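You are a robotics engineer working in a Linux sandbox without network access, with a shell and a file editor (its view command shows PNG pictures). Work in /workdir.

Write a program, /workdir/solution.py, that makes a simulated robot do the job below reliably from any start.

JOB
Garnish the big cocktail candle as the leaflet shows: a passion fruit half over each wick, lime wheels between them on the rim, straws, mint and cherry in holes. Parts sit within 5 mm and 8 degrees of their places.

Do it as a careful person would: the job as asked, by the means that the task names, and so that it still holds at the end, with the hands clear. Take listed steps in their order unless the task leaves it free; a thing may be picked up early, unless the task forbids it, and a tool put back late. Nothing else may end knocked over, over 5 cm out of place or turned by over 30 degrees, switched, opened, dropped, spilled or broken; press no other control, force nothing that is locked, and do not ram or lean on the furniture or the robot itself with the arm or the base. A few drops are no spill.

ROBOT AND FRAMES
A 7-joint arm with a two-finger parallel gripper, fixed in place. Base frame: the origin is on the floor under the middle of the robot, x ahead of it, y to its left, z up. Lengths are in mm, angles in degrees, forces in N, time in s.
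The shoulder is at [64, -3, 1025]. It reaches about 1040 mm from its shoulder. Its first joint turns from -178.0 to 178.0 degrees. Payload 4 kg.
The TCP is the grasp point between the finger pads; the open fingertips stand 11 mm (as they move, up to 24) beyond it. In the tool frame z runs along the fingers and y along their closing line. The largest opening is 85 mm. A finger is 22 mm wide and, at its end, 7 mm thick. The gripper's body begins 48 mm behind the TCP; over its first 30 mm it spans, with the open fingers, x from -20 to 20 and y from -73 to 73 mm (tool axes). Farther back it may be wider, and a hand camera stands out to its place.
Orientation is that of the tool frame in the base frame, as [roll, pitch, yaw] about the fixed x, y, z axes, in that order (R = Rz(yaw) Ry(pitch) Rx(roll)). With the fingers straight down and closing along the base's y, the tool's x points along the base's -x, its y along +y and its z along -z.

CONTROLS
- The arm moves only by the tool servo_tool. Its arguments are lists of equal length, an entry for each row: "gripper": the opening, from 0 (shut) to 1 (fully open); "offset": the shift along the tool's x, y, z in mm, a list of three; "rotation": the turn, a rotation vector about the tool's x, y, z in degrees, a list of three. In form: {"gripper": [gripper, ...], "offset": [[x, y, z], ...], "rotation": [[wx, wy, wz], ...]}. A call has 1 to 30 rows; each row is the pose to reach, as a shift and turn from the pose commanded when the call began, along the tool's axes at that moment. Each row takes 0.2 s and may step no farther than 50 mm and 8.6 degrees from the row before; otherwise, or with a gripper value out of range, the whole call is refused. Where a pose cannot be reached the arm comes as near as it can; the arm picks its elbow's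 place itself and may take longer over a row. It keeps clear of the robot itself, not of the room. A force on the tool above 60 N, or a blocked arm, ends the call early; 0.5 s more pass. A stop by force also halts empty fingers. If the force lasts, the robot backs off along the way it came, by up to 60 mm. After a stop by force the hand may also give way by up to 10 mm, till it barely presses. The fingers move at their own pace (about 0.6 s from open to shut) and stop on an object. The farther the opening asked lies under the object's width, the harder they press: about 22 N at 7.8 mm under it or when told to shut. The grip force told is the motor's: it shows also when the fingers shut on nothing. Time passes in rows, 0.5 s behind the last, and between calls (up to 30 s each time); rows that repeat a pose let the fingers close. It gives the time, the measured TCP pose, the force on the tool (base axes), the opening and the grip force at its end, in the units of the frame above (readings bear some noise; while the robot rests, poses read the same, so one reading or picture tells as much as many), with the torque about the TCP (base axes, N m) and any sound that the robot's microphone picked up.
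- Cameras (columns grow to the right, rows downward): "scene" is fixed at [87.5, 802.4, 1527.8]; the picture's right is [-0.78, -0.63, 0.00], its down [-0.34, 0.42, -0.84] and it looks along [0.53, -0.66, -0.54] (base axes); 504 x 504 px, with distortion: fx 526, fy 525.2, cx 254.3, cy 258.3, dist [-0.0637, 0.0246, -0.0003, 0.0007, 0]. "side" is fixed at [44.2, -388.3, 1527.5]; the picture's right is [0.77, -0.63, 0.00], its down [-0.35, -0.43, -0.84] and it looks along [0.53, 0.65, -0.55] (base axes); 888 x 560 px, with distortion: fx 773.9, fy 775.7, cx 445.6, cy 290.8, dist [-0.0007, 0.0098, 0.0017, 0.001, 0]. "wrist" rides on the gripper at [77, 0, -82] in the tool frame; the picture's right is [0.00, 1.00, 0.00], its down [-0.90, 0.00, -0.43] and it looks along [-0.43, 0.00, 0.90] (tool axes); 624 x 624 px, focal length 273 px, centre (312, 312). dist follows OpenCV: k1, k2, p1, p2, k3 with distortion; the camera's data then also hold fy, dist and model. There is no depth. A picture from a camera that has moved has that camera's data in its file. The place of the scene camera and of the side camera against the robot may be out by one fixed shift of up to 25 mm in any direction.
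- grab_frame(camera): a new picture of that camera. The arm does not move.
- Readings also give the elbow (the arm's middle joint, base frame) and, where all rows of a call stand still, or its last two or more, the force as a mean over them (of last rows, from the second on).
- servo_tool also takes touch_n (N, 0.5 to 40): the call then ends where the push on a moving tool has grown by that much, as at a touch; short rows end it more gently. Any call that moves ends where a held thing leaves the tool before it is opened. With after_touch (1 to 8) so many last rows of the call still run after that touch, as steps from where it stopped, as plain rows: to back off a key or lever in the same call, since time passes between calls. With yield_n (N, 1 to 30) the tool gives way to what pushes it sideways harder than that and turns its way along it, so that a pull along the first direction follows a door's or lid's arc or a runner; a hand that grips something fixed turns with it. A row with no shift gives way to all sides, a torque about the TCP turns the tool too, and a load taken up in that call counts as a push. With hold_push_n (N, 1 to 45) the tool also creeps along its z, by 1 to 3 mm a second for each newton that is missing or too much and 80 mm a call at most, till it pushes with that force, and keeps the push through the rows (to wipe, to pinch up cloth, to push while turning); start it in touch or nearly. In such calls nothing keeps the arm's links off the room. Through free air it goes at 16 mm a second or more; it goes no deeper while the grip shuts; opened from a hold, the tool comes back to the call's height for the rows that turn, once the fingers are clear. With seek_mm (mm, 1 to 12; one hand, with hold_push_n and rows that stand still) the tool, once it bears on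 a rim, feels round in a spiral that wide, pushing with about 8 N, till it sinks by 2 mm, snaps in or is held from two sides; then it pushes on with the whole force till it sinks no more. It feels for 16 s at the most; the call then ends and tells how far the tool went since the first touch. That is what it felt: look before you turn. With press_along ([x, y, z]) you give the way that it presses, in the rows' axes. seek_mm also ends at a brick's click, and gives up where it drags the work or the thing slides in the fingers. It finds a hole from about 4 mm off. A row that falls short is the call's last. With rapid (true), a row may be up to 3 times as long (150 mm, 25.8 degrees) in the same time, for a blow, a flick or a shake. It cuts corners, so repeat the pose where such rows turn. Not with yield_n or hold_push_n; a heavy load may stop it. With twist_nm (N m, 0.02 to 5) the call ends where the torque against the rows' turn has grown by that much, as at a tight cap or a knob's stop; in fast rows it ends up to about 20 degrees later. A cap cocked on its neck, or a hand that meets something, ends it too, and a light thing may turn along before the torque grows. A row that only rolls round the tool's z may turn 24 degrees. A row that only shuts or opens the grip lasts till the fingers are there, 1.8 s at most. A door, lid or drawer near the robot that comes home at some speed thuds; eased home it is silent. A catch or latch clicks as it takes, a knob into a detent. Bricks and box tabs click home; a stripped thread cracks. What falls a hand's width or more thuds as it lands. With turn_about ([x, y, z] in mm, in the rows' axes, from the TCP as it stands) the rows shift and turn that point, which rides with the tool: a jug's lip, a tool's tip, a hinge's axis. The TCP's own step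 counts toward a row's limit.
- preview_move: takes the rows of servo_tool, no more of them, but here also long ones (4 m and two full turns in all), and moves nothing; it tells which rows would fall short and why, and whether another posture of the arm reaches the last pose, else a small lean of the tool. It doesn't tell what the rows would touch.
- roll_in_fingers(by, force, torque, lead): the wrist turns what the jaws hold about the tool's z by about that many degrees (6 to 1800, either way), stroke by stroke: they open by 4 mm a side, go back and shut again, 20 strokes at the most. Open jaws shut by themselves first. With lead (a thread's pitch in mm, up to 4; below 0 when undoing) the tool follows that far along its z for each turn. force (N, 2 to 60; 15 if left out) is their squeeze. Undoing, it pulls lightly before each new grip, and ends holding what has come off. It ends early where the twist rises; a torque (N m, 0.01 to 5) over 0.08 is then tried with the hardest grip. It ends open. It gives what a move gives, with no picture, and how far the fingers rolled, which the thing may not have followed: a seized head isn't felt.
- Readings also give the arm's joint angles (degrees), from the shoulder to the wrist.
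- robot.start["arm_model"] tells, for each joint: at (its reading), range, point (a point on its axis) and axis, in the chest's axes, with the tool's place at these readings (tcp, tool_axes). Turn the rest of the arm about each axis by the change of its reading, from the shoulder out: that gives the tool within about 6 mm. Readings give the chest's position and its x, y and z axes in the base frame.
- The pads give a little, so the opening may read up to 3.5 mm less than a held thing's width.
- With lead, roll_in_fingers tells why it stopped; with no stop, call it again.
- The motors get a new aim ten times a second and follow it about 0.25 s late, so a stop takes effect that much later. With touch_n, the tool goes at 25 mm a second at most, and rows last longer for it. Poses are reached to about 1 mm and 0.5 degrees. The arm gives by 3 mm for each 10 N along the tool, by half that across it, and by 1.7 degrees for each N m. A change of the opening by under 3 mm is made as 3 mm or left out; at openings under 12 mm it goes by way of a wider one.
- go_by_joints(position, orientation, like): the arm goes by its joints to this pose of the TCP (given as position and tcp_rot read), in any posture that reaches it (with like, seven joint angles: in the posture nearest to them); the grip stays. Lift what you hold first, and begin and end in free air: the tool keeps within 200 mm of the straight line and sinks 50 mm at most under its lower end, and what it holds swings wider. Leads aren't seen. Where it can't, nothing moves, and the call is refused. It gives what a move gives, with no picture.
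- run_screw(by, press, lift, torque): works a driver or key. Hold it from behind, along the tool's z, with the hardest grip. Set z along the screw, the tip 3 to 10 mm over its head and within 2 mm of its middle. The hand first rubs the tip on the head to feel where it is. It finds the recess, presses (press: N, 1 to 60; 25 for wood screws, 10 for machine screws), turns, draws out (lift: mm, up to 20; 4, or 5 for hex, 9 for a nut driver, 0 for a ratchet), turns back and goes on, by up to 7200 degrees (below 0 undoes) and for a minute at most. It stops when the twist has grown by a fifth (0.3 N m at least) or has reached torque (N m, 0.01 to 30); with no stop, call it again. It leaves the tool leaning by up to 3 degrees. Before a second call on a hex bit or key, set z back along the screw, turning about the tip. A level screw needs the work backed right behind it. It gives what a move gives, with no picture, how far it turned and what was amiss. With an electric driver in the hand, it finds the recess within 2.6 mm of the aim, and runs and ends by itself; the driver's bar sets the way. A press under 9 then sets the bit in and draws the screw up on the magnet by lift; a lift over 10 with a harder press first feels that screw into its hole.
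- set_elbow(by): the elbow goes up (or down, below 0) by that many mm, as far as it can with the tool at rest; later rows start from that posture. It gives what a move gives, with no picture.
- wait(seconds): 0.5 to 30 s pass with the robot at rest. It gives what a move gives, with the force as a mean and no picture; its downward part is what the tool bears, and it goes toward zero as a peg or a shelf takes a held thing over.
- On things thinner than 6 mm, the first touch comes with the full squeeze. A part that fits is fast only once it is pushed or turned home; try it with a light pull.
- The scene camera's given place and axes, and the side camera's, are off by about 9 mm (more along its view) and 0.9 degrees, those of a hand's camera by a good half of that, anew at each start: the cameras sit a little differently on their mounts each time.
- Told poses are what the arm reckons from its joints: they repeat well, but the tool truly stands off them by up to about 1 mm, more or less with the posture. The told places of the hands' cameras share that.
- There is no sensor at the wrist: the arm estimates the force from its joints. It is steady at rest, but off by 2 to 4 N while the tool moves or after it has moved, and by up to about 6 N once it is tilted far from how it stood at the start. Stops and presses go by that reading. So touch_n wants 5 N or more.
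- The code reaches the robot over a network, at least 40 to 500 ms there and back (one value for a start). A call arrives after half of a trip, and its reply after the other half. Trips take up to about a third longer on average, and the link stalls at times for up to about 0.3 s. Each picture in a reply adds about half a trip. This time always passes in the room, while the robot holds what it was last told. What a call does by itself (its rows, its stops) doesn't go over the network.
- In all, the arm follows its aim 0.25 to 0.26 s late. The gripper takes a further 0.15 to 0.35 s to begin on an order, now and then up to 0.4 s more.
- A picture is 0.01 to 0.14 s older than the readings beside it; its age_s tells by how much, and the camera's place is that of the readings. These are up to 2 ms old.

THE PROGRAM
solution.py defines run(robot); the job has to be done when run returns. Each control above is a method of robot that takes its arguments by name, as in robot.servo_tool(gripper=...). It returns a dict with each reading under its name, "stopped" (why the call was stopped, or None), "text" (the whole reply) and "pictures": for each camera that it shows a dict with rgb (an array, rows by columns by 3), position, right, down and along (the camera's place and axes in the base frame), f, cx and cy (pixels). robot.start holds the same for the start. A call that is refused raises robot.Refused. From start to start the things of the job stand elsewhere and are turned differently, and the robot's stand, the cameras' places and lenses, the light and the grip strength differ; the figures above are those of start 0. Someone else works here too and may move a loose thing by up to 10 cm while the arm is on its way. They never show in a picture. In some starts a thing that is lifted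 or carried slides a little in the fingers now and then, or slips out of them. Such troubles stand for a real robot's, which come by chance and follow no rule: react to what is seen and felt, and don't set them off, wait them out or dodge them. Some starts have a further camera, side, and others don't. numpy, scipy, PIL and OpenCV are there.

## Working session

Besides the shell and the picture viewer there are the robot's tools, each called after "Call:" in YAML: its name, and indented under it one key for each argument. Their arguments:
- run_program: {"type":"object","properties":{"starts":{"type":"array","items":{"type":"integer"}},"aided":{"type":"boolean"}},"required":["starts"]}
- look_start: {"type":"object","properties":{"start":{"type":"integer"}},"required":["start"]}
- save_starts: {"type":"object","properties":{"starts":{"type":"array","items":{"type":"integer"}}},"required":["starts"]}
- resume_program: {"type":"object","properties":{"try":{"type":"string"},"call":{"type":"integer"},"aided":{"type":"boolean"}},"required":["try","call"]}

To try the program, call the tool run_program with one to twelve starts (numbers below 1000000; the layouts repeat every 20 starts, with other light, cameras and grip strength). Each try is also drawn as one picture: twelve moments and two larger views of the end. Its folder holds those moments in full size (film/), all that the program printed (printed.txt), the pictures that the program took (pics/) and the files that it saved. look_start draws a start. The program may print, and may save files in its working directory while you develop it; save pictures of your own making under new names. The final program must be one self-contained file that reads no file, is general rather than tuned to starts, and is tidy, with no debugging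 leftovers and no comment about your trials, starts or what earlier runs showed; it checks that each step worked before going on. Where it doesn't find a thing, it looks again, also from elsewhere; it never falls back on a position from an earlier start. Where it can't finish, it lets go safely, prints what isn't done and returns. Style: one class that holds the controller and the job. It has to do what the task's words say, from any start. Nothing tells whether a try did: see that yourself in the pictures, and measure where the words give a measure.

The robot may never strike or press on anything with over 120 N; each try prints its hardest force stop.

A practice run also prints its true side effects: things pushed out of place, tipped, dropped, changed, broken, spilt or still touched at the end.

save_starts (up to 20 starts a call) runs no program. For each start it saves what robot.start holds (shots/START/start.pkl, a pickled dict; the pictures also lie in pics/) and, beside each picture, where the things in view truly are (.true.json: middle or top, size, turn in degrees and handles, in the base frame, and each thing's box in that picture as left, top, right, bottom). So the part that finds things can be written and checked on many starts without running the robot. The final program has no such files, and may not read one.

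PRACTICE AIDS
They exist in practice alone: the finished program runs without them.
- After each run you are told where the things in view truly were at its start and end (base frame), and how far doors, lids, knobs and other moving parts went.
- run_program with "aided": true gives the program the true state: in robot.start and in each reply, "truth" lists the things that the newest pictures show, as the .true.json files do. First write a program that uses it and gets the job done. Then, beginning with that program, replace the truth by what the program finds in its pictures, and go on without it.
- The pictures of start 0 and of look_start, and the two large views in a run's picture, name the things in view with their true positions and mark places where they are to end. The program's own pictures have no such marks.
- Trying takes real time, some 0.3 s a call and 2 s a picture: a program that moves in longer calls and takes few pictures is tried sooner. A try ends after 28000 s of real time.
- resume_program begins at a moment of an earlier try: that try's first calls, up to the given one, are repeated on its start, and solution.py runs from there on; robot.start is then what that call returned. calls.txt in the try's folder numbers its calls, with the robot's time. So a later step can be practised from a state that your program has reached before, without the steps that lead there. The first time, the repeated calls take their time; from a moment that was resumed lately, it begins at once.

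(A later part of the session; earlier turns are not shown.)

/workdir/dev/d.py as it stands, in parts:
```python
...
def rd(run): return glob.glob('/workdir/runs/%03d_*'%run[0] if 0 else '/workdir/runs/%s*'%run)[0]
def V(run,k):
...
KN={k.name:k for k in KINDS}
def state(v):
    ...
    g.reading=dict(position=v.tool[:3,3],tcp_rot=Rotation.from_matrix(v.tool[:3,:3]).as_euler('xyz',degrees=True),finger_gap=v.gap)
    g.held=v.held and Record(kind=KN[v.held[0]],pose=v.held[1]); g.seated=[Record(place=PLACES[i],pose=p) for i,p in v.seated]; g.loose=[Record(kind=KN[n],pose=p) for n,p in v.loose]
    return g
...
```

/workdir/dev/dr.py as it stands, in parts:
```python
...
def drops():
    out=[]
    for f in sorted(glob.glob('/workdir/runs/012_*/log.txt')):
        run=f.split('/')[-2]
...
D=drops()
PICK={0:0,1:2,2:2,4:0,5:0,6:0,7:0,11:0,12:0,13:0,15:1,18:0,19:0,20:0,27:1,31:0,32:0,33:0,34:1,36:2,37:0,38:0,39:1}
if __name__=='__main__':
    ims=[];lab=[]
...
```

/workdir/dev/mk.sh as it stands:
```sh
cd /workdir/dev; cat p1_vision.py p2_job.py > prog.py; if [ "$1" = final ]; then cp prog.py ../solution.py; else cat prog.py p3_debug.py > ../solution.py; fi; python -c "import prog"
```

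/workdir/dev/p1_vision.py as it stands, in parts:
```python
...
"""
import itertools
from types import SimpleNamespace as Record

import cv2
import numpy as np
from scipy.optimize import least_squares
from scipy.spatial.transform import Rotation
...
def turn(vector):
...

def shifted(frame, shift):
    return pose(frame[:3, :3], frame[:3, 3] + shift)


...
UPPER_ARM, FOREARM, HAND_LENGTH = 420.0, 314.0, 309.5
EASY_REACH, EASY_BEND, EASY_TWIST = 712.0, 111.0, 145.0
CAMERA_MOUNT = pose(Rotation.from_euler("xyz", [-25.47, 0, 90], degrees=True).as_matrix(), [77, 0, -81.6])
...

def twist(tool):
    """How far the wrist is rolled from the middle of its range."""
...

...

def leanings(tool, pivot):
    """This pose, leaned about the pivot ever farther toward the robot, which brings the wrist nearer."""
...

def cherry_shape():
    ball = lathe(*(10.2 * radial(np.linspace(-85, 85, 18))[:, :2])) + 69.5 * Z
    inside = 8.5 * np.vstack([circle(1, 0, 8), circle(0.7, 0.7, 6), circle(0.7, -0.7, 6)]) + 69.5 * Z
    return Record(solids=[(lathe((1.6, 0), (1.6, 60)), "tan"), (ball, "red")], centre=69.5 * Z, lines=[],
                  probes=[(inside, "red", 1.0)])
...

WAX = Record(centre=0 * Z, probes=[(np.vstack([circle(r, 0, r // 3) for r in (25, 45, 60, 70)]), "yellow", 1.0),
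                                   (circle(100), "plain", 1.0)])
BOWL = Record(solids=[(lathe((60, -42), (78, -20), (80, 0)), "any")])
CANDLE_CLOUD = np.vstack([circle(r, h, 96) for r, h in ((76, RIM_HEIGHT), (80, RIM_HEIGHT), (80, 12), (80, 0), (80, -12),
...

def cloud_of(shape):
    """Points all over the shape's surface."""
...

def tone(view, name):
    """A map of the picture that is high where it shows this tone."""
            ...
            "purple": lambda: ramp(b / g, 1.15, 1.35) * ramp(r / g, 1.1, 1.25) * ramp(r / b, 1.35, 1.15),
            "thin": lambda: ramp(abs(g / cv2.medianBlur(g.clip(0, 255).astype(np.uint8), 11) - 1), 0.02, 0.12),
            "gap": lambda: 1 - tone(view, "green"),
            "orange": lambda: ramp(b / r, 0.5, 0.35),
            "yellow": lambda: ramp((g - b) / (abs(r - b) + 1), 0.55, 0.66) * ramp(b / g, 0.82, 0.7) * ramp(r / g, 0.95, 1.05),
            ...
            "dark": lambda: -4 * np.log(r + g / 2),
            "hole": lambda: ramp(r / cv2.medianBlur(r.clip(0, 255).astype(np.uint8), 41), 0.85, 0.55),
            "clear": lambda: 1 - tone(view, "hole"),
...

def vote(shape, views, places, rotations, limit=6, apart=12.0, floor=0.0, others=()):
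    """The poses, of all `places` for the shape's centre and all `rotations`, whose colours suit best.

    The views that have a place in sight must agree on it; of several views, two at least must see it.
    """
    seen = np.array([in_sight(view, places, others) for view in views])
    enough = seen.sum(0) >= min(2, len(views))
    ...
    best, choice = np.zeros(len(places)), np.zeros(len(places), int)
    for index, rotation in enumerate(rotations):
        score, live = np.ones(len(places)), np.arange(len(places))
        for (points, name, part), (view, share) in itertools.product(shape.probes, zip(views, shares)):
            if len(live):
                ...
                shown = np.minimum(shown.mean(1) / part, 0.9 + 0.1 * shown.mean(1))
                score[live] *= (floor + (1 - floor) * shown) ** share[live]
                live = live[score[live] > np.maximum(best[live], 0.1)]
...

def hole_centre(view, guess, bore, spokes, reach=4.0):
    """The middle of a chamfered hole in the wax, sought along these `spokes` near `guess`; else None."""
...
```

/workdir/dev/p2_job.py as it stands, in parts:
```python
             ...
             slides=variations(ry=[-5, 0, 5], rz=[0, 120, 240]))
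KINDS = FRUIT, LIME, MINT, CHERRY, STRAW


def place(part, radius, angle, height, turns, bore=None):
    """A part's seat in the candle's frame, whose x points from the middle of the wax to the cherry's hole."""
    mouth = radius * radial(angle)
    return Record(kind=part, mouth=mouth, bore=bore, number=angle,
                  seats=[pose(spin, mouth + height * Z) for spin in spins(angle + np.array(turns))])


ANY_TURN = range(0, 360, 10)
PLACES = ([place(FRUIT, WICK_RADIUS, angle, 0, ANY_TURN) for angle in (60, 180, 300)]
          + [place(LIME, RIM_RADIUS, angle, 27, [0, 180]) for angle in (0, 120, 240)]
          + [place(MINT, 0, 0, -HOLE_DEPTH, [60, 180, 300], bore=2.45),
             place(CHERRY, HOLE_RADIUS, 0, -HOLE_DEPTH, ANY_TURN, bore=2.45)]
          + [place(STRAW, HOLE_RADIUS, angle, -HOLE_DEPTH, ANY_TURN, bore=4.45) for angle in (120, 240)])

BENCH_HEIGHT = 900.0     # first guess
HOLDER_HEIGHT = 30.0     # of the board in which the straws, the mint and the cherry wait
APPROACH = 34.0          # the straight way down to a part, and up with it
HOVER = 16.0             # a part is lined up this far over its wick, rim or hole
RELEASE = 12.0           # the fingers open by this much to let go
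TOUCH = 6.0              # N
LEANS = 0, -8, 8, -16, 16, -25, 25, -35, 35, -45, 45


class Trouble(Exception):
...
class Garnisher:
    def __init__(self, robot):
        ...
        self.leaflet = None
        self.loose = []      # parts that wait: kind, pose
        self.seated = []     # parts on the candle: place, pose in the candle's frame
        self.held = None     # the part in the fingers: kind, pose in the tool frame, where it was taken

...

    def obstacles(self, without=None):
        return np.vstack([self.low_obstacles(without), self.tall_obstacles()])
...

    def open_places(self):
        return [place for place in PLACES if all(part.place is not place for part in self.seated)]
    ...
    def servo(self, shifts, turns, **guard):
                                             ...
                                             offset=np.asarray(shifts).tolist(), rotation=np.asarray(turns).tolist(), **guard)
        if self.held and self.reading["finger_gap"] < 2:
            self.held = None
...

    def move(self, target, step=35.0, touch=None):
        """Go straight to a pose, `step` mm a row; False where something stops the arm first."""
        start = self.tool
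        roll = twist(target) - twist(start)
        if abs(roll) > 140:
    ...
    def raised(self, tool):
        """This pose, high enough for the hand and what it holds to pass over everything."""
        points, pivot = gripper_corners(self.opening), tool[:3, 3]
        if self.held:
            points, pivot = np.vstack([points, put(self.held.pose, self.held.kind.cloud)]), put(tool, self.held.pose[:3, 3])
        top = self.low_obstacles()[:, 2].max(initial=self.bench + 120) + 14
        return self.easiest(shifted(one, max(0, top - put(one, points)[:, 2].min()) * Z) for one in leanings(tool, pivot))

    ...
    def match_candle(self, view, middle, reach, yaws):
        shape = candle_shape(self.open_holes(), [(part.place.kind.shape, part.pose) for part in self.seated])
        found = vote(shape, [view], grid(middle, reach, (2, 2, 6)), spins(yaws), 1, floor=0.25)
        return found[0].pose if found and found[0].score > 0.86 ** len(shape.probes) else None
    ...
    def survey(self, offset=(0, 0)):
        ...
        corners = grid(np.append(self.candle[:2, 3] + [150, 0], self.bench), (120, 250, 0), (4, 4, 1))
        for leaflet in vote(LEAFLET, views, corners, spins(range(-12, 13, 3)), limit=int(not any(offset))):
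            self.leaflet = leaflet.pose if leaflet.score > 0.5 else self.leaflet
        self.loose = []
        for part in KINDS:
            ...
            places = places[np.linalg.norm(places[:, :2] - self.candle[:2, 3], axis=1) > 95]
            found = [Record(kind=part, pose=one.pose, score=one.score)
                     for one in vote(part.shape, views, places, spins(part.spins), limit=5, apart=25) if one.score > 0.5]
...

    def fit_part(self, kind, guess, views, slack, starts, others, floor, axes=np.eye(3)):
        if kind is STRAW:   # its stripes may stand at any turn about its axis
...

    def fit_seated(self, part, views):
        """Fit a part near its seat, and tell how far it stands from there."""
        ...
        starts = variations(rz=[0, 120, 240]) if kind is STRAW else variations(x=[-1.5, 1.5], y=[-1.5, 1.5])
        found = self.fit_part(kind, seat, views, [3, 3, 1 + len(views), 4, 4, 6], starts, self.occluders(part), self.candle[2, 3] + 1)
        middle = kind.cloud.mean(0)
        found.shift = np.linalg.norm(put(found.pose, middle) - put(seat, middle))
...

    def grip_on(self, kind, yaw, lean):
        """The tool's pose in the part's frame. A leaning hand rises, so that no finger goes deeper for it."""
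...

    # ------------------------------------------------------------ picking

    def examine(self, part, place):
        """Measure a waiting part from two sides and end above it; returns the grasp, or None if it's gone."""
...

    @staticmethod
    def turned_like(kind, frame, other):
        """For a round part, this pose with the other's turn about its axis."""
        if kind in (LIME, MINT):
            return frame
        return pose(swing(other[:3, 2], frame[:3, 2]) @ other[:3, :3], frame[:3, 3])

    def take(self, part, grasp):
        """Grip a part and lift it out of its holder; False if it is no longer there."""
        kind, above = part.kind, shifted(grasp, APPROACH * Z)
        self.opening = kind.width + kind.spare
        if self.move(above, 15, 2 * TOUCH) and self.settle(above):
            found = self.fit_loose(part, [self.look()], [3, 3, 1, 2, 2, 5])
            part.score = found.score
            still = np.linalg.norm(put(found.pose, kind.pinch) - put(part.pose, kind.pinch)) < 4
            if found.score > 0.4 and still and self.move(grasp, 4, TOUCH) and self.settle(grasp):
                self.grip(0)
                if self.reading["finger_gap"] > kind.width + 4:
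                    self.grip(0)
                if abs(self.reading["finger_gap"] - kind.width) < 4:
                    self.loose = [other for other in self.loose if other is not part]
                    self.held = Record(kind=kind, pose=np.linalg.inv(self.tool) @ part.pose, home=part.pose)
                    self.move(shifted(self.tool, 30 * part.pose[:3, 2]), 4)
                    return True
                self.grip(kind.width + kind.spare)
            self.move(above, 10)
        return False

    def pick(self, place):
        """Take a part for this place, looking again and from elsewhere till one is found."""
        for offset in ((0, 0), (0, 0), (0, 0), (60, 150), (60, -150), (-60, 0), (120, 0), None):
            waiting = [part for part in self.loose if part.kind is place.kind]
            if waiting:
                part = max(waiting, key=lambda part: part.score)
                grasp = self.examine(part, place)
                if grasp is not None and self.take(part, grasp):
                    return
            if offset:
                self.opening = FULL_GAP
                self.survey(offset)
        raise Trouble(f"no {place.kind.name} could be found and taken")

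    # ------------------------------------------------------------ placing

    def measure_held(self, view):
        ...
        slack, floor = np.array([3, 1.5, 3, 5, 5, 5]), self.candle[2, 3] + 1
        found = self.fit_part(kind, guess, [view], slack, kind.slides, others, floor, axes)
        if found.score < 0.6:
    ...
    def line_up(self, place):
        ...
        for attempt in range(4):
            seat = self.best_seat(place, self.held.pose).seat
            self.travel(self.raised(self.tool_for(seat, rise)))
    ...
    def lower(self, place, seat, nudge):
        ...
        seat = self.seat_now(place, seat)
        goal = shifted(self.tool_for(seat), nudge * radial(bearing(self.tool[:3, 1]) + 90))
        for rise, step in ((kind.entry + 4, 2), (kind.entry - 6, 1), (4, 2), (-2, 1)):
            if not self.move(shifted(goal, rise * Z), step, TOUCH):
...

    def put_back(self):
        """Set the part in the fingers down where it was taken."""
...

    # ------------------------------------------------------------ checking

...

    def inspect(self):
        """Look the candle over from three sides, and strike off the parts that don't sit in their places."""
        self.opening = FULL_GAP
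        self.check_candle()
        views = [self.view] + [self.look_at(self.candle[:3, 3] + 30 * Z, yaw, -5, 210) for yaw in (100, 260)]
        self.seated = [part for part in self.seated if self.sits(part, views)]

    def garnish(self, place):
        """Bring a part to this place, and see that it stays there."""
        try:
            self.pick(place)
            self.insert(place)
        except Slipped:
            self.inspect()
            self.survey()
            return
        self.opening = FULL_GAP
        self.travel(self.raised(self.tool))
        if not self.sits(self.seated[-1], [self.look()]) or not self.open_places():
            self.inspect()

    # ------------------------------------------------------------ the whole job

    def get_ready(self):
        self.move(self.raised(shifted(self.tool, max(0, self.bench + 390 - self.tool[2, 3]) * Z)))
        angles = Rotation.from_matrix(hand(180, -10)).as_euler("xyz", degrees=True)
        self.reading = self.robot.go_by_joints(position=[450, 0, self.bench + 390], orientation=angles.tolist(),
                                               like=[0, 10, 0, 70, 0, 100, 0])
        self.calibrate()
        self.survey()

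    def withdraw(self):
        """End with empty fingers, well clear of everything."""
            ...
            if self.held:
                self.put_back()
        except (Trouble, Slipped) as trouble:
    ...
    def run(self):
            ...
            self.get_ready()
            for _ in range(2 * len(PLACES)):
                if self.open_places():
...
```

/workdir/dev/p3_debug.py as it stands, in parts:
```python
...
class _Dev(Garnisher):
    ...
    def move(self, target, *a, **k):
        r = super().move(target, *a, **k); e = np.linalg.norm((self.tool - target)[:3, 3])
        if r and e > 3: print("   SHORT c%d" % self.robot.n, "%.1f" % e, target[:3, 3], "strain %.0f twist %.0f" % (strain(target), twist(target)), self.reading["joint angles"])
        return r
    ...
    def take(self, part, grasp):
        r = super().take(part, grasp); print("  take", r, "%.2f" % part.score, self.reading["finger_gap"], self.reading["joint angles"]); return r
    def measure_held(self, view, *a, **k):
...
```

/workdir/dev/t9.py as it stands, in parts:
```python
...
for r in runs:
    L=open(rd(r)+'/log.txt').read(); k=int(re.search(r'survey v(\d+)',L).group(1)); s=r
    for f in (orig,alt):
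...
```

View /workdir/dev/b.png

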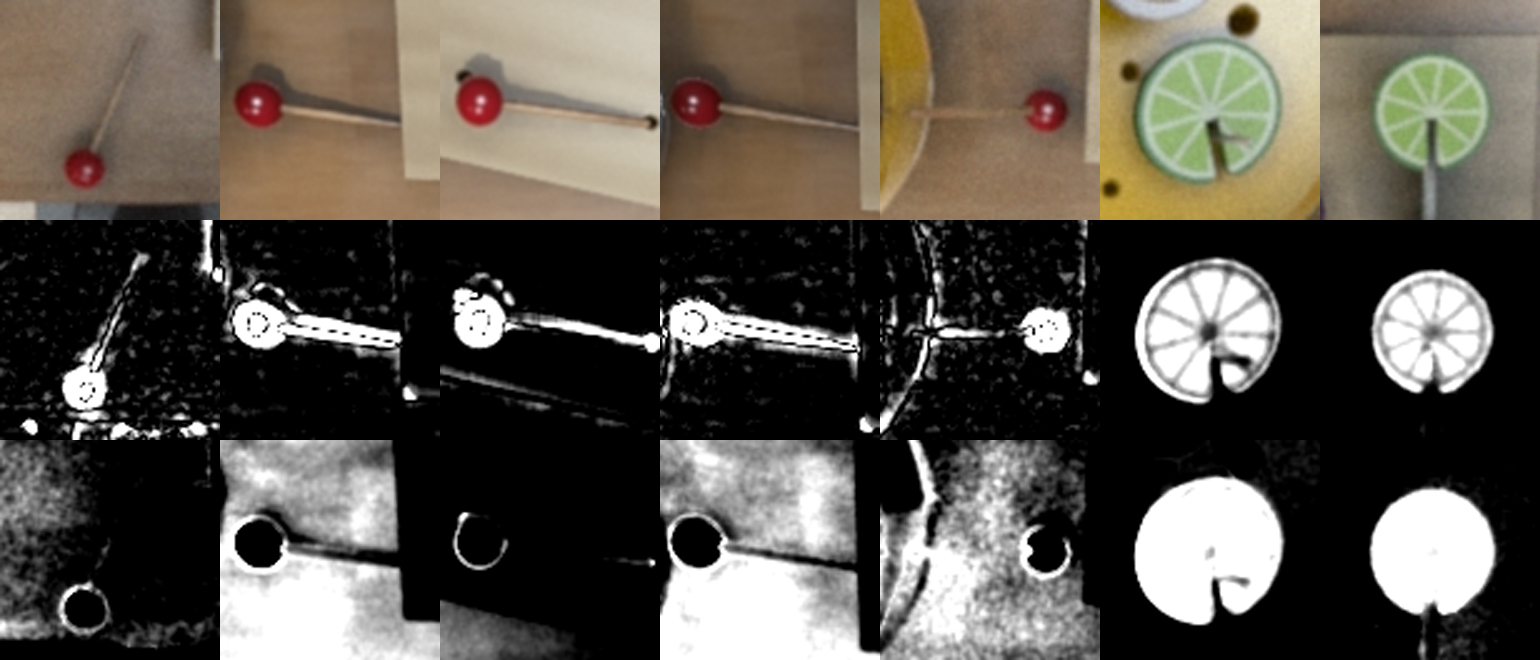

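```bash
cd /workdir/dev; python - <<'E'
s=open('p1_vision.py').read()
def rep(a,b):
    global s
    assert s.count(a)==1,(a,s.count(a)); s=s.replace(a,b)
a=s.index('def twist(tool)'); b=s.index('def leanings')
s=s[:a]+'''def posture(tool):
    """With the elbow up: the wrist's distance from the shoulder, and the angles of its three joints."""
    arm = put(tool, -HAND_LENGTH * Z) - SHOULDER
    length, side = np.linalg.norm(arm), radial(bearing(arm) + 90)
    dip = np.degrees(np.arccos(np.clip((FOREARM ** 2 + length ** 2 - UPPER_ARM ** 2) / (2 * FOREARM * length), -1, 1)))
    forearm = turn(dip * side) @ arm / length
    wrist = np.array([np.cross(side, forearm), side, forearm]) @ tool[:3, :3]
    return Record(length=length, swivel=bearing(wrist[:, 2]), bend=angle_between(wrist[:, 2], Z),
                  twist=bearing(wrist[2] * [1, 1, 0]))


def strain(tool):
    """Above zero where the arm would have to stretch or fold, or the wrist to bend, too far for this pose."""
    arm = posture(tool)
    return max(arm.length - EASY_REACH[1], EASY_REACH[0] - arm.length, 4 * (arm.bend - EASY_BEND[1]),
               EASY_BEND[0] - arm.bend, abs(arm.swivel) - EASY_SWIVEL)


'''+s[b:]
rep('EASY_REACH, EASY_BEND, EASY_TWIST = 712.0, 111.0, 145.0','EASY_REACH, EASY_BEND, EASY_SWIVEL, EASY_TWIST = (280.0, 712.0), (25.0, 111.0), 95.0, 145.0')
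rep('''def shifted(frame, shift):''','''def level_of(frame, points):
    """The height of the lowest of these points."""
    return put(frame, points)[:, 2].min()


def shifted(frame, shift):''')
rep('((60, -42), (78, -20), (80, 0))','((60, -42), (78, -20), (80, -2))')
rep('def cherry_shape():','def cherry_shape(stick="tan"):')
rep('''(lathe((1.6, 0), (1.6, 60)), "tan")''','''(lathe((1.6, 0), (1.6, 60)), stick)''')
rep('''WAX = Record(''','''def fallen(shape, centre, rotations, probes):
    """How a part looks once it has fallen, at any of these rotations about a centre at this height."""
    return Record(**{**vars(shape), "centre": centre * Z, "rotations": rotations, "probes": probes})


WAX = Record(''')
rep('''def cloud_of(shape):''','''def slab(points, margin, height):
    """Points on a level board that reaches this far beyond the given ones."""
    middle, size, yaw = cv2.minAreaRect(np.float32(points)[:, :2])
    ticks = [np.linspace(-side / 2 - margin, side / 2 + margin, int((side + 2 * margin) / 10) + 2) for side in size]
    return put(pose(turn(yaw * Z), [*middle, height]), np.stack(np.meshgrid(*ticks, 0), -1).reshape(-1, 3))


def cloud_of(shape):''')
rep('''            "thin": lambda: ramp(abs(g / cv2.medianBlur(g.clip(0, 255).astype(np.uint8), 11) - 1), 0.02, 0.12),
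            "gap": lambda: 1 - tone(view, "green"),
''','''            "thin": lambda: (ramp(cv2.blur(abs(g / median(g, 11) - 1), (3, 3)), 0.02, 0.12)
                             * (1 - cv2.dilate(tone(view, "red"), np.ones((7, 7), np.uint8)))),
            "lime": lambda: ramp(g / r, 0.99, 1.08) * ramp(g / b, 1.02, 1.1),
            "no lime": lambda: 1 - tone(view, "lime"),
''')
rep('''ramp(r / cv2.medianBlur(r.clip(0, 255).astype(np.uint8), 41), 0.85, 0.55)''','''ramp(r / median(r, 41), 0.85, 0.55)''')
rep('''def tone(view, name):''','''def median(image, size):
    return cv2.medianBlur(image.clip(1, 255).astype(np.uint8), size)


def tone(view, name):''')
rep('''apart=12.0, floor=0.0, others=()):''','''apart=12.0, least=0.0, others=(), floor=0.0):''')
rep('''    The views that have a place in sight must agree on it; of several views, two at least must see it.
''','''    The views that have a place in sight must agree on it; of several views, two at least must see it.
    A set of probes that fails still counts for `least`. No probe may lie under the level `floor`.
''')
rep('''    for index, rotation in enumerate(rotations):
        score, live = np.ones(len(places)), np.arange(len(places))
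''','''    extent = np.vstack([points for points, _, _ in shape.probes]) - shape.centre
    for index, rotation in enumerate(rotations):
        score, live = np.ones(len(places)), np.flatnonzero(places[:, 2] + (extent @ rotation[2]).min() > floor)
''')
rep('(floor + (1 - floor) * shown)','(least + (1 - least) * shown)')
rep('''def hole_centre(''','''def slot_turn(frame, views):
    """A lime wheel's pose, turned about its axle so that its slot lies where the views show it."""
    def greenness(turned):
        return sum(sample(tone(view, "lime"), project(view, put(turned, rod(-21, -6, 12)))).mean() for view in views)

    options = [frame @ pose(turn(angle * Y)) for angle in range(0, 360, 2)]
    return options[gaussian_filter1d([greenness(option) for option in options], 3, mode="wrap").argmin()]


def hole_centre(''')
rep('from scipy.optimize import','from scipy.ndimage import gaussian_filter1d\nfrom scipy.optimize import')
open('p1_vision.py','w').write(s)
E
python - <<'E'
import sys; sys.path.insert(0,'/workdir/dev')
import p1_vision as n, p1_v2 as o, numpy as np
for p in ([500,0,1000],[450,350,950],[600,-200,1050]):
    print([ (round(o.twist(T)),round(n.posture(T).twist),round(n.posture(T).swivel),round(o.strain(T)),round(n.strain(T))) for T in [n.pose(n.hand(y,l),p) for y,l in ((180,0),(90,0),(270,-25),(90,30),(180,-60),(330,30))]])
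E
```

```text
[(0, 0, 0, -166, -45), (-90, -90, 0, -166, -45), (90, 115, 25, -144, -50), (-90, -61, 29, -135, -52), (0, -180, -180, -298, 85), (150, 113, -34, -288, -14)]
[(-42, -42, 0, -138, -43), (-132, -132, 0, -138, -43), (48, 79, 30, -220, -23), (-132, -91, 38, -235, -21), (-42, -147, -91, -224, -4), (108, 74, -34, -178, -38)]
[(20, 20, 0, -46, -46), (-70, -70, 0, -46, -46), (110, 117, 22, -9, -9), (-70, -64, 27, 5, 5), (20, 129, 106, -315, 11), (170, 161, -10, -197, -16)]
```

```bash
cd /workdir/dev; python - <<'E'
s=open('p2_job.py').read()
def rep(a,b,n=1):
    global s
    assert s.count(a)==n,(a,s.count(a)); s=s.replace(a,b)
def between(a,b,new):
    global s
    i=s.index(a); j=s.index(b,i); s=s[:i]+new+s[j:]
rep('''KINDS = FRUIT, LIME, MINT, CHERRY, STRAW
''','''KINDS = FRUIT, LIME, MINT, CHERRY, STRAW

# For a part that has fallen. looks: what to search for; holds: a point to pinch, the lines along which
# the fingers may close on it, and its width there; lying: the ways to lay it down for a better grip.
ROUND = circle(1)
FRUIT.looks = [fallen(FRUIT.shape, 19, tumbles(20, 0, 85), FRUIT.shape.probes[::-1]),
               fallen(FRUIT.shape, 10, tumbles(15, 155), [(np.vstack([circle(10, 4, 8), circle(17, 15, 12)]), "purple", 0.9)])]
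LIME.looks = [fallen(LIME.shape, 0, [one @ turn(90 * X) for one in tumbles(12, 0, 90)],
                     [(circle(22)[:, [0, 2, 1]], "lime", 1.0), (circle(29)[:, [0, 2, 1]], "no lime", 1.0)])]
MINT.looks = [fallen(MINT.shape, 78, [one @ spin for one in tumbles(9) for spin in spins([0, 40, 80])],
                     [(rod(6, 66, 12), "green", 0.7)] + MINT.shape.probes)]
CHERRY.looks = [fallen(cherry_shape("any"), 69.5, tumbles(5), CHERRY.shape.probes + [(rod(2, 54, 14), "thin", 0.9)])]
STRAW.looks = [fallen(STRAW.shape, 55, tumbles(5, 0, 90), [(rod(low, low + 36, 12), "rosy", 0.6) for low in (0, 37, 74)])]
FRUIT.holds = [(17 * Z, ROUND, 40.5)]
LIME.holds = [(0 * Z, radial(np.add.outer([0, 180], [-40, -20, 0, 20, 40]).ravel())[:, [0, 2, 1]], 48),
              (13 * Z, [Y, -Y], 7), (13 * X, [Y, -Y], 7), (-13 * X, [Y, -Y], 7)]
MINT.holds = [(84 * Z, ROUND, 32), (40 * Z, ROUND, 3.2), (15 * Z, ROUND, 3.2)]
CHERRY.holds = [(69.5 * Z, ROUND, 20.4), (35 * Z, ROUND, 3.2)]
STRAW.holds = [(height * Z, ROUND, 8) for height in (12, 55, 98)]
FRUIT.lying = [turn(tilt * Y) @ spin for tilt in (0, 40, 80) for spin in spins(range(0, 360, 15))]
LIME.lying = [turn(90 * Y) @ spin for spin in spins([90, 270, 60, 120, 240, 300, 35, 145, 215, 325])]
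MINT.lying = CHERRY.lying = [turn(83 * Y) @ spin for spin in spins(range(0, 360, 15))]
STRAW.lying = [turn(90 * Y) @ spin for spin in spins(range(0, 360, 15))]
''')
rep('bore=bore, number=angle,\n                  seats=','bore=bore,\n                  seats=')
rep('''APPROACH = 34.0 ''','''BOARD_HEIGHT, RAIL_HEIGHT = 8.0, 35.0   # of the fruit's board, and of the limes' rail on it
APPROACH = 34.0 ''')
rep('''TOUCH = 6.0              # N
''','''TOUCH = 6.0              # N
STEEPEST = 62.0          # the most that the hand leans
HOPELESS = 120.0         # the cost of a grip that isn't worth trying
''')
rep('''        self.loose = []      # parts that wait: kind, pose
''','''        self.boards = np.zeros((0, 3))
        self.clearings = []  # where the fruit stood: room to lay a part down
        self.loose = []      # parts that wait: kind, pose and, if they have fallen, the look that they have
''')
rep('''kind, pose in the tool frame, where it was taken''','''kind, pose in the tool frame, width, where to put it down''')
between('    def obstacles(self','    def open_places','''    def obstacles(self, near, level, without=None):
        """All that the hand must keep clear of round a point, but for the surface at this level."""
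        points = np.vstack([self.low_obstacles(without), self.tall_obstacles(), self.boards])
        return points[(np.linalg.norm(points - near, axis=1) < 400) & (points[:, 2] > level + 4)]

    def occluders(self, without=None):
        held = [(self.held.kind, self.tool @ self.held.pose)] if self.held and self.held is not without else []
        return [(part.shape, frame) for part, frame in self.things(without) + held] + [(BOWL, self.candle)]

''')
rep('self.reading["finger_gap"] < 2:','self.reading["finger_gap"] < 1.2:')
rep('roll = twist(target) - twist(start)','roll = posture(target).twist - posture(start).twist')
rep('''        points, pivot = gripper_corners(self.opening), tool[:3, 3]
''','''        points, pivot = gripper_corners(self.opening), tool[:3, 3]
        top = self.low_obstacles()[:, 2].max(initial=self.bench + 120) + 14
''')
rep('''        top = self.low_obstacles()[:, 2].max(initial=self.bench + 120) + 14
        return self.easiest(shifted(one, max(0, top - put(one, points)[:, 2].min()) * Z) for one in leanings(tool, pivot))''',
'''            top += 25 * self.held.swings
        return self.easiest(shifted(one, max(0, top - level_of(one, points)) * Z) for one in leanings(tool, pivot))''')
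rep('spins(yaws), 1, floor=0.25)','spins(yaws), 1, least=0.25)')
rep('''limit=int(not any(offset))):
            self.leaflet = leaflet.pose if leaflet.score > 0.5 else self.leaflet
''','''limit=int(self.leaflet is None)):
            self.leaflet = leaflet.pose if leaflet.score > 0.5 else None
''')
rep('Record(kind=part, pose=one.pose, score=one.score)','Record(kind=part, pose=one.pose, score=one.score, look=None)')
between('    def fit_part(','    def fit_seated','''    def map_boards(self):
        """Lay the two boards and the rail under the parts as they first stand."""
        def origins(*kinds):
            return [part.pose[:3, 3] for part in self.loose if part.kind in kinds]

        self.clearings = origins(FRUIT)
        for points, margin, height in ((origins(MINT, CHERRY, STRAW), 35, HOLDER_HEIGHT), (origins(FRUIT, LIME), 40, BOARD_HEIGHT),
                                       (origins(LIME), 2, RAIL_HEIGHT)):
            if points:
                self.boards = np.vstack([self.boards, slab(points, margin, self.bench + height)])

    def spot(self, kind, near):
        """The best match for a part of this kind in any pose round a point, other than those that are known."""
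        middle = np.append(near[:2], self.bench + 40)
        views = [self.look_at(middle + step, 180, -12, 270, above=65) for step in (-110 * Y, -60 * X, 40 * X + 20 * Y, 110 * Y)]
        known = [(other.shape, frame) for other, frame in self.things() if kind is FRUIT or other is not FRUIT]
        room, others, found = self.free(grid(middle + 24 * Z, (180, 180, 60), (3, 3, 3))), self.occluders(), []
        for look in kind.looks:
            name = look.probes[0][1]
            for view in views:
                paint_out(view, name, known)
            places = coloured(views, name, room, others)
            for one in vote(look, views, places, look.rotations, 5, 4, least=0.1, others=others, floor=self.bench - 2):
                part = Record(kind=kind, pose=one.pose, look=look)
                fitted = self.fit_loose(part, views, [4, 4, 4, 8, 8, 8])
                part.pose, part.score = slot_turn(fitted.pose, views) if kind is LIME else fitted.pose, one.score * fitted.score
                found.append(part)
        return max((part for part in found if part.score > 0.22), key=lambda part: part.score, default=None)

    def hunt(self, kind, near):
        """Search round a point for a part that has gone astray, and list it as seated or loose; False if in vain."""
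        self.opening = FULL_GAP
        part = self.spot(kind, near)
        if part and np.linalg.norm((put(part.pose, part.look.centre) - near)[:2]) > 50:
            part = self.spot(kind, put(part.pose, part.look.centre))
        if not part:
            return False
        part.score += 1   # it goes first
        middle, tilt = kind.cloud.mean(0), angle_between(part.pose[:3, 2], Z)
        for place in self.open_places():
            seat = min(place.seats, key=lambda seat: angle_between((self.candle @ seat)[:3, 0], part.pose[:3, 0]))
            askew = np.linalg.norm(turn_of((self.candle @ seat)[:3, :3].T @ part.pose[:3, :3])) if kind is LIME else tilt
            if place.kind is kind and askew < 6 and np.linalg.norm(put(self.candle @ seat, middle) - put(part.pose, middle)) < 3.5:
                self.seated.append(Record(place=place, pose=seat))
                return True
        if tilt < 10 and (kind not in (FRUIT, LIME) or level_of(part.pose, kind.cloud) > self.bench + 4):
            part.look = None   # it stands in a holder
        self.loose.append(part)
        return True

    def fit_part(self, shape, guess, views, slack, starts, others, floor, axes):
        if shape.lines is STRAW.shape.lines:   # its stripes may stand at any turn about its axis
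            slack = np.append(slack[:5], 400)
        return fit(shape, guess, views, slack, starts, others, floor, axes)

    def fit_loose(self, part, views, slack, shifts=(0,)):
        floor = self.bench + HOLDER_HEIGHT + 1 if part.kind in (MINT, CHERRY, STRAW) and not part.look else 0
        turns = {STRAW.name: [0, 120, 240], MINT.name: [-15, 15]}.get(part.kind.name, [0])
        return self.fit_part(part.look or part.kind.shape, part.pose, views, slack, variations(x=shifts, y=shifts, rz=turns),
                             self.occluders(part), floor, part.pose[:3, :3])

''')
rep('''        found = self.fit_part(kind, seat, views, [3, 3, 1 + len(views), 4, 4, 6], starts, self.occluders(part), self.candle[2, 3] + 1)
''','''        found = self.fit_part(kind.shape, seat, views, [3, 3, 1 + len(views), 4, 4, 6], starts, self.occluders(part),
                              self.candle[2, 3] + 1, np.eye(3))
''')
between('    def grip_on(','    # ------------------------------------------------------------ picking','''    @staticmethod
    def standing_grips(kind):
        """Tool poses in the part's frame. A leaning hand rises, so that no finger goes deeper for it."""
        past = fingertip(kind.width) - kind.beyond
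        for lean, yaw in itertools.product(LEANS, kind.yaws):
            axes, (cos, sin, _) = hand(yaw, lean), radial(abs(lean))
            pinch = kind.pinch - 10 * radial(yaw) * (kind is MINT) + (past * (cos - 1) + 11 * sin) * Z
            yield Record(pose=pose(axes, pinch - kind.beyond * axes[:, 2]), width=kind.width, cost=abs(lean))

    @staticmethod
    def fallen_grips(part):
        """Tool poses in the part's frame, with the fingers just over the surface on which it lies."""
        level = level_of(part.pose, part.kind.cloud)
        for point, lines, width in part.kind.holds:
            pinch, fingers = put(part.pose, point), gripper_corners(width)[:48]
            for line, lean in itertools.product(lines @ part.pose[:3, :3].T, range(-60, 46, 15)):
                upright = swing(radial(bearing(line)), line) @ hand(bearing(line) - 90)
                axes = upright @ turn(-lean * Y)
                if abs(line[2]) < 0.55 and angle_between(axes[:, 2], -Z) < STEEPEST:
                    tool = pose(axes, pinch - (fingertip(width) - 11) * axes[:, 2])
                    tool = shifted(tool, max(0, level + 0.5 - level_of(tool, fingers)) * upright[:, 2] / upright[2, 2])
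                    x, _, z = put(np.linalg.inv(tool), pinch)
                    bite = min(11 - abs(x), fingertip(width) - z)
                    if bite > 0.5:
                        yield Record(pose=np.linalg.inv(part.pose) @ tool, width=width,
                                     cost=10 / bite + 30 * line[2] ** 2 + 15 * (width < 4))

    def way_out(self, part, tool):
        """The direction in which to lift a part: straight up, or back along the tool from under the bowl's belly."""
        points = put(np.linalg.inv(self.candle) @ part.pose, part.kind.cloud)
        beside = part.look and points[:, 2].mean() < -10 and np.hypot(points[:, 0], points[:, 1]).min() < 84
        return -tool[:3, 2] if beside else Z

    def hand_cost(self, tool, gap, points, way):
        """Low for a pose with room round the open hand, in easy reach on the way out, and with little turning."""
        lean, twist, length = angle_between(tool[:3, 2], -Z), posture(tool).twist, np.linalg.norm(way)
        if lean > STEEPEST:
            return np.inf
        path = [way * run / length for run in np.arange(0, length, 13)] + [way + rise * Z for rise in (0, 30, 60)]
        room = min(clearance(shifted(tool, shift), gap, points) for shift in path)
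        room = min(room, level_of(tool, gripper_corners(gap)[48:]) - self.bench - BOARD_HEIGHT)
        return (max(0, 9 - room) ** 2 + HOPELESS * (room < 0.5) + max(0, abs(twist) - EASY_TWIST) ** 2
                + max(0, strain(tool), strain(shifted(tool, way))) ** 2 + (lean / 20) ** 2 + abs(twist - posture(self.tool).twist) / 100)

    def best_seat(self, place, held, width):
        """For a part that is held like this, the turn that leaves the hand most room and the camera a view."""
        kind, others = place.kind, self.occluders(self.held)
        points = self.obstacles(put(self.candle, place.mouth), self.bench + BOARD_HEIGHT)
        holes = [place] if place.bore else self.open_holes()
        rims = put(self.candle, np.vstack([hole.mouth + circle(hole.bore + 2, 0, 8) for hole in holes] or [0 * Z]))

        def rated(seat):
            tool = self.candle @ seat @ np.linalg.inv(held)
            cost = self.hand_cost(tool, width + RELEASE, points, (kind.entry + HOVER) * Z)
            if cost < np.inf and place in PLACES:
                hover = shifted(tool, (kind.entry + HOVER) * Z)
                view = Record(**{**vars(self.view), "tool": hover, "camera": hover @ self.mount, "gap": width})
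                hidden = 1 - in_sight(view, rims, others + [(kind.shape, hover @ held)]).mean()
                if place.bore:
                    hidden += 1 - in_sight(view, put(hover @ held, rod(0, 30, 4)), others).mean()
                cost += hidden * (20 if place.bore else 5)
            return Record(seat=seat, cost=cost)

        return min(map(rated, place.seats), key=lambda option: option.cost)

    def best_grip(self, part, place):
        """The grip that suits best, both where the part is and where it is to go."""
        points = self.obstacles(part.pose[:3, 3], level_of(part.pose, part.kind.cloud), part)
        grips = list(self.fallen_grips(part) if part.look else self.standing_grips(part.kind))
        for grip in grips:
            tool = part.pose @ grip.pose
            grip.cost += self.hand_cost(tool, grip.width + part.kind.spare, points, APPROACH * self.way_out(part, tool))
        best, rated = Record(cost=np.inf), set()
        for grip in sorted(grips, key=lambda grip: grip.cost):
            held = np.linalg.inv(grip.pose)
            manner = grip.width, round(grip.pose[2, 3] / 8), round(10 * held[0, 2]), round(10 * held[1, 2]), held[2, 2] > 0
            if grip.cost < best.cost and manner not in rated:
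                rated.add(manner)
                option = self.best_seat(place, held, grip.width)
                grip.cost, grip.seat, grip.place = grip.cost + option.cost, option.seat, place
                best = min(best, grip, key=lambda one: one.cost)
        return best

    def resting_place(self, place):
        """A place on the fruit's board to lay a fallen part, so that a second grip can take it to its seat."""
        kind, middle = place.kind, np.mean(self.clearings, axis=0)
        fruits = [part.pose[:3, 3] for part in self.loose if part.kind is FRUIT]
        spot = min(self.clearings, key=lambda one: np.linalg.norm(one - middle) + 200 * sum(np.linalg.norm(one - fruit) < 45 for fruit in fruits))

        def laid(rotation):
            points = kind.cloud @ rotation.T
            rolls = 20 * rotation[:, 2] * [1, 1, 0] * (kind is FRUIT)
            return pose(rotation, np.append(spot[:2] - points[:, :2].mean(0), self.bench + BOARD_HEIGHT - points[:, 2].min()) + rolls)

        ways = [(self.best_grip(Record(kind=kind, pose=laid(spin @ kind.lying[0]), look=kind.looks[0]), place).cost, spin)
                for spin in spins(range(0, 360, 30))]
        least, to_candle = min(cost for cost, _ in ways), np.linalg.inv(self.candle)
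        return Record(kind=kind, mouth=put(to_candle, spot), bore=None, cost=least,
                      seats=[to_candle @ laid(spin @ lying) for cost, spin in ways if cost <= least + 3 for lying in kind.lying])

    def plan(self, part, place):
        """The grip for a part, with the place to take it to: its own, or first a resting place."""
        grip = self.best_grip(part, place)
        if part.look and part.kind is STRAW:   # either end may go up
            other = Record(**{**vars(part), "pose": part.pose @ pose(turn(180 * X), 110 * Z)})
            pose_before, part.pose = part.pose, other.pose
            turned = self.best_grip(part, place)
            grip, part.pose = (turned, part.pose) if turned.cost < grip.cost else (grip, pose_before)
        if part.look and grip.cost > 30 and self.clearings:
            rest = self.resting_place(place)
            first = self.best_grip(part, rest)
            grip = first if first.cost + rest.cost + 10 < grip.cost else grip
        return grip

''')
between('    def examine(','    @staticmethod\n    def turned_like','''    def examine(self, part, grip):
        """Measure a waiting part from two sides and end above it; False if it's gone."""
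        grasp = part.pose @ grip.pose
        self.opening = FULL_GAP
        aside = 70 * grasp[:3, 1] * np.sign(grasp[:3, 1] @ (self.tool - grasp)[:3, 3])
        views = []
        for shift in (aside + 60 * Z, 40 * Z):
            self.travel(self.raised(shifted(grasp, shift)))
            views.append(self.look())
        found = self.fit_loose(part, views, [5, 5, 3, 3, 3, 15], shifts=(-3, 0, 3))
        part.pose = self.turned_like(part.kind, found.pose, part.pose)
        return found.score > 0.5

''')
between('    def take(','    # ------------------------------------------------------------ placing','''    def reach(self, part, grasp, width):
        """Bring the open fingers round a part. If it lies, they feel for the surface and stay just over it."""
        if not part.look:
            return self.move(grasp, 4, TOUCH) and self.settle(grasp)
        growth = level_of(grasp, gripper_corners(self.opening)[:48]) - level_of(grasp, gripper_corners(width)[:48])
        if not (self.move(shifted(grasp, 6 * self.way_out(part, grasp)), 4, TOUCH) and self.settle(shifted(grasp, 4 * Z))):
            return False
        if not self.move(shifted(grasp, -(growth + 3) * Z), 0.8, TOUCH):
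            grasp = shifted(grasp, (self.tool[2, 3] - grasp[2, 3] + growth + 0.7) * Z)
        return self.settle(grasp)

    def take(self, part, grip):
        """Grip a part and lift it; False if it is no longer there."""
        kind, grasp = part.kind, part.pose @ grip.pose
        way = self.way_out(part, grasp)
        above = shifted(grasp, APPROACH * way)
        self.opening = grip.width + kind.spare
        if self.move(self.raised(above)) and self.move(above, 15, 2 * TOUCH) and self.settle(above):
            found = self.fit_loose(part, [self.look()], [3, 3, 1, 2, 2, 5])
            still = np.linalg.norm(put(found.pose, kind.pinch) - put(part.pose, kind.pinch)) < 4
            if found.score > 0.4 and still and self.reach(part, grasp, grip.width):
                self.grip(0)
                if self.reading["finger_gap"] > grip.width + 4:
                    self.grip(0)
                gap = self.reading["finger_gap"]
                if gap > 1.2 and abs(gap - grip.width) < max(4, 0.2 * grip.width):
                    self.loose = [other for other in self.loose if other is not part]
                    self.held = Record(kind=kind, pose=np.linalg.inv(self.tool) @ part.pose, width=grip.width,
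                                       home=part.pose, swings=bool(part.look))
                    self.move(shifted(self.tool, 30 * (way if part.look else part.pose[:3, 2])), 4)
                    return True
                self.grip(grip.width + kind.spare)
            self.move(above, 10)
        return False

    def search(self, kind):
        """Look for a part of this kind, again and from elsewhere, till one is known to be waiting."""
        self.opening = FULL_GAP
        searches = ([lambda: self.survey()]
                    + [partial(self.hunt, kind, self.candle[:3, 3] + step) for step in (0 * Y, -220 * Y, 220 * Y, 120 * X - 120 * Y)]
                    + [partial(self.survey, offset) for offset in ((60, 150), (60, -150), (-60, 0), (120, 0))])
        places = len(self.open_places())
        for search in searches:
            search()
            if len(self.open_places()) < places or any(part.kind is kind for part in self.loose):
                return
        raise Trouble(f"no {kind.name} could be found")

    def pick(self, place):
        """Try to take a part for this place; True once it is in the fingers, fit to go there."""
        kind = place.kind
        part = max((part for part in self.loose if part.kind is kind), key=lambda part: part.score, default=None)
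        if part is None:
            self.search(kind)
            return False
        grip = self.plan(part, place)
        if part.look and grip.cost > HOPELESS:
            raise Trouble(f"a {kind.name} has fallen where the hand can't get at it")
        if self.examine(part, grip) and self.take(part, grip):
            if grip.place is place:
                return True
            part.pose = self.held.home = self.candle @ grip.seat
            self.put_down()
        self.loose = [other for other in self.loose if other is not part]
        if not (part.score > 1 and self.hunt(kind, put(part.pose, kind.shape.centre))):
            self.search(kind)
        return False

''')
rep('self.fit_part(kind, guess, [view]','self.fit_part(kind.shape, guess, [view]',2)
rep('seat = self.best_seat(place, self.held.pose).seat','seat = self.best_seat(place, self.held.pose, self.held.width).seat')
rep('''        goal = shifted(self.tool_for(seat), nudge * radial(bearing(self.tool[:3, 1]) + 90))
''','''        unsure = (self.candle @ seat)[:3, 0] if kind is LIME else radial(bearing(self.tool[:3, 1]) + 90)
        goal = shifted(self.tool_for(seat), nudge * unsure)
''')
between('    def put_back(','    # ------------------------------------------------------------ checking','''    def put_down(self):
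        """Set the part in the fingers down where it was taken, or on the resting place that was chosen for it."""
        home = self.held.home @ np.linalg.inv(self.held.pose)
        self.travel(shifted(home, APPROACH * Z))
        self.move(shifted(home, -2 * Z), 2, TOUCH)
        self.let_go()

''')
rep('self.put_back()','self.put_down()')
between('    def inspect(','    # ------------------------------------------------------------ the whole job','''    def inspect(self):
        """Look the candle over from three sides, and go after the parts that don't sit in their places."""
        self.opening = FULL_GAP
        self.check_candle()
        views = [self.view] + [self.look_at(self.candle[:3, 3] + 30 * Z, yaw, -5, 210) for yaw in (100, 260)]
        astray = [part for part in self.seated if not self.sits(part, views)]
        self.seated = [part for part in self.seated if all(part is not other for other in astray)]
        for part in astray:
            self.hunt(part.place.kind, put(self.candle, part.place.mouth))

    def garnish(self, place):
        """Try to bring a part to this place, and see that it stays there."""
        try:
            if not self.pick(place):
                return
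            self.insert(place)
        except Slipped:
            self.grip(place.kind.width + RELEASE)
            self.move(shifted(self.tool, APPROACH * Z), 8)
            self.hunt(place.kind, self.tool[:3, 3])
            self.inspect()
            return
        self.opening = FULL_GAP
        self.travel(self.raised(self.tool))
        if not self.sits(self.seated[-1], [self.look()]) or not self.open_places():
            self.inspect()

''')
rep('''        self.calibrate()
        self.survey()
''','''        self.calibrate()
        self.survey()
        self.map_boards()
''')
rep('for _ in range(2 * len(PLACES)):','for _ in range(3 * len(PLACES)):')
open('p2_job.py','w').write(s)
s=open('p1_vision.py').read()
rep('import itertools\n','import itertools\nfrom functools import partial\n')
open('p1_vision.py','w').write(s)

s=open('p3_debug.py').read()
between('    def examine(','    def move(','''    def fit_loose(self, *a, **k):
        r = super().fit_loose(*a, **k); self.fs = r.score; return r
    def spot(self, kind, near):
        t = _time.process_time(); p = super().spot(kind, near); print("spot v%d %.0fs" % (self.k, _time.process_time() - t), kind.name, p and ("%.2f" % p.score, _err(self, kind, p.pose), put(p.pose, p.look.centre))); return p
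    def plan(self, part, place):
        t = _time.process_time(); g = super().plan(part, place)
        if part.look or g.cost > 60: print("plan %.0fs cost %.0f" % (_time.process_time() - t, g.cost), g.cost < np.inf and ("direct" if g.place is place else "rest", g.width, "yaw %.0f lean %.0f" % (yaw_of((part.pose @ g.pose)[:3, :3]), angle_between((part.pose @ g.pose)[:3, 2], -Z)), g.pose[:3, 3]))
        return g
    def examine(self, part, grip):
        r = super().examine(part, grip); g = part.pose @ grip.pose; print("examine v%d c%d t=%.0f" % (self.k, self.robot.n, self.reading["time"]), part.kind.name, "%.2f" % self.fs, _err(self, part.kind, part.pose), "yaw %.0f tilt %.0f" % (yaw_of(g[:3, :3]), angle_between(g[:3, 2], -Z))); return r
''')
rep('strain(target), twist(target)','strain(target), posture(target).twist')
rep('''print("  take", r, "%.2f" % part.score, self.reading["finger_gap"], self.reading["joint angles"])''','''a = posture(self.tool); print("  take", r, "%.2f" % self.fs, self.reading["finger_gap"], self.reading["joint angles"], "%.0f %.0f %.0f" % (a.swivel, a.bend, a.twist))''')
open('p3_debug.py','w').write(s)
s=open('d.py').read()
rep("g.loose=[Record(kind=KN[n],pose=p) for n,p in v.loose]","g.loose=[Record(kind=KN[n],pose=p,look=None,score=0.5) for n,p in v.loose]; g.boards=np.zeros((0,3)); g.clearings=[]")
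open('d.py','w').write(s)
E
sh mk.sh; cat > t18.py <<'E'
from dr import *
import re
def boards(g,run):
    k=int(re.search(r'survey v(\d+)',open(rd(run)+'/log.txt').read()).group(1)); h=state(V(run,k+1)); h.map_boards(); g.boards,g.clearings=h.boards,h.clearings
if __name__=='__main__':
  for j in ([int(a) for a in sys.argv[1:]] or sorted(PICK)):
    d=D[j]; vs=[V(d.run,d.k+i) for i in range(4)]; g=state(vs[0]); g.held=None; boards(g,d.run); it=iter(vs); g.look_at=lambda *a,**k: next(it); t=time.time()
    f=g.spot(d.kind,d.at); t=time.time()-t
    if f is None: print(j,d.kind.name[:4],'none'); continue
    mid=put(f.pose,N[d.kind.name][1]*Z); T=min(d.truth,key=lambda t:np.linalg.norm(t[0]-mid)); tl=angle_between(f.pose[:3,2],Z)
    s='%d %s %.0fs %.2f %s tilt %.0f/%d %s'%(j,d.kind.name[:4],t,f.score,(mid-T[0]).round(),tl,T[1],'' if j not in PICK or T is d.truth[PICK[j]] else 'WRONG')
    g.loose.append(f); t=time.time(); pl=PLACES[d.i]; G=g.plan(f,pl); t=time.time()-t
    if G.cost<np.inf:
        A=f.pose@G.pose; B=g.candle@G.seat@G.pose
        s+=' | %.0fs cost %.0f %s w %.0f lean %.0f -> %.0f'%(t,G.cost,'direct' if G.place is pl else 'rest(%.0f)'%G.place.cost,G.width,angle_between(A[:3,2],-Z),angle_between(B[:3,2],-Z))
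    print(s,flush=True)
E
timeout 570 python t18.py
```

```text
Traceback (most recent call last):
  File "/workdir/dev/t18.py", line 7, in <module>
    d=D[j]; vs=[V(d.run,d.k+i) for i in range(4)]; g=state(vs[0]); g.held=None; boards(g,d.run); it=iter(vs); g.look_at=lambda *a,**k: next(it); t=time.time()
                                                                                ~~~~~~^^^^^^^^^
  File "/workdir/dev/t18.py", line 4, in boards
    k=int(re.search(r'survey v(\d+)',open(rd(run)+'/log.txt').read()).group(1)); h=state(V(run,k+1)); h.map_boards(); g.boards,g.clearings=h.boards,h.clearings
                                                                                                      ~~~~~~~~~~~~^^
  File "/workdir/dev/prog.py", line 914, in map_boards
    self.boards = np.vstack([self.boards, slab(points, margin, self.bench + height)])
                                          ~~~~^^^^^^^^^^^^^^^^^^^^^^^^^^^^^^^^^^^^^
  File "/workdir/dev/prog.py", line 269, in slab
    middle, size, yaw = cv2.minAreaRect(np.float32(points)[:, :2])
                        ~~~~~~~~~~~~~~~^^^^^^^^^^^^^^^^^^^^^^^^^^^
cv2.error: OpenCV(4.12.0) /io/opencv/modules/imgproc/src/convhull.cpp:143: error: (-215:Assertion failed) total >= 0 && (depth == CV_32F || depth == CV_32S) in function 'convexHull'
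```

```bash
cd /workdir/dev; sed -i 's|cv2.minAreaRect(np.float32(points)\[:, :2\])|cv2.minAreaRect(np.float32([point[:2] for point in points]))|' p1_vision.py; sh mk.sh; timeout 570 python t18.py
```

```text
0 pass 1s 0.93 [ 5.  1. -1.] tilt 155/166  | 14s cost 217 rest(10) w 40 lean 45 -> 30Traceback (most recent call last):
  File "/workdir/dev/t18.py", line 12, in <module>
    g.loose.append(f); t=time.time(); pl=PLACES[d.i]; G=g.plan(f,pl); t=time.time()-t
                                                        ~~~~~~^^^^^^
  File "/workdir/dev/prog.py", line 1088, in plan
    rest = self.resting_place(place)
  File "/workdir/dev/prog.py", line 1073, in resting_place
    ways = [(self.best_grip(Record(kind=kind, pose=laid(spin @ kind.lying[0]), look=kind.looks[0]), place).cost, spin)
             ~~~~~~~~~~~~~~^^^^^^^^^^^^^^^^^^^^^^^^^^^^^^^^^^^^^^^^^^^^^^^^^^^^^^^^^^^^^^^^^^^^^^^^^^^^^^^
  File "/workdir/dev/prog.py", line 1057, in best_grip
    option = self.best_seat(place, held, grip.width)
  File "/workdir/dev/prog.py", line 1042, in best_seat
    return min(map(rated, place.seats), key=lambda option: option.cost)
  File "/workdir/dev/prog.py", line 1033, in rated
    if cost < np.inf and place in PLACES:
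                         ^^^^^^^^^^^^^^^
ValueError: The truth value of an array with more than one element is ambiguous. Use a.any() or a.all()
```

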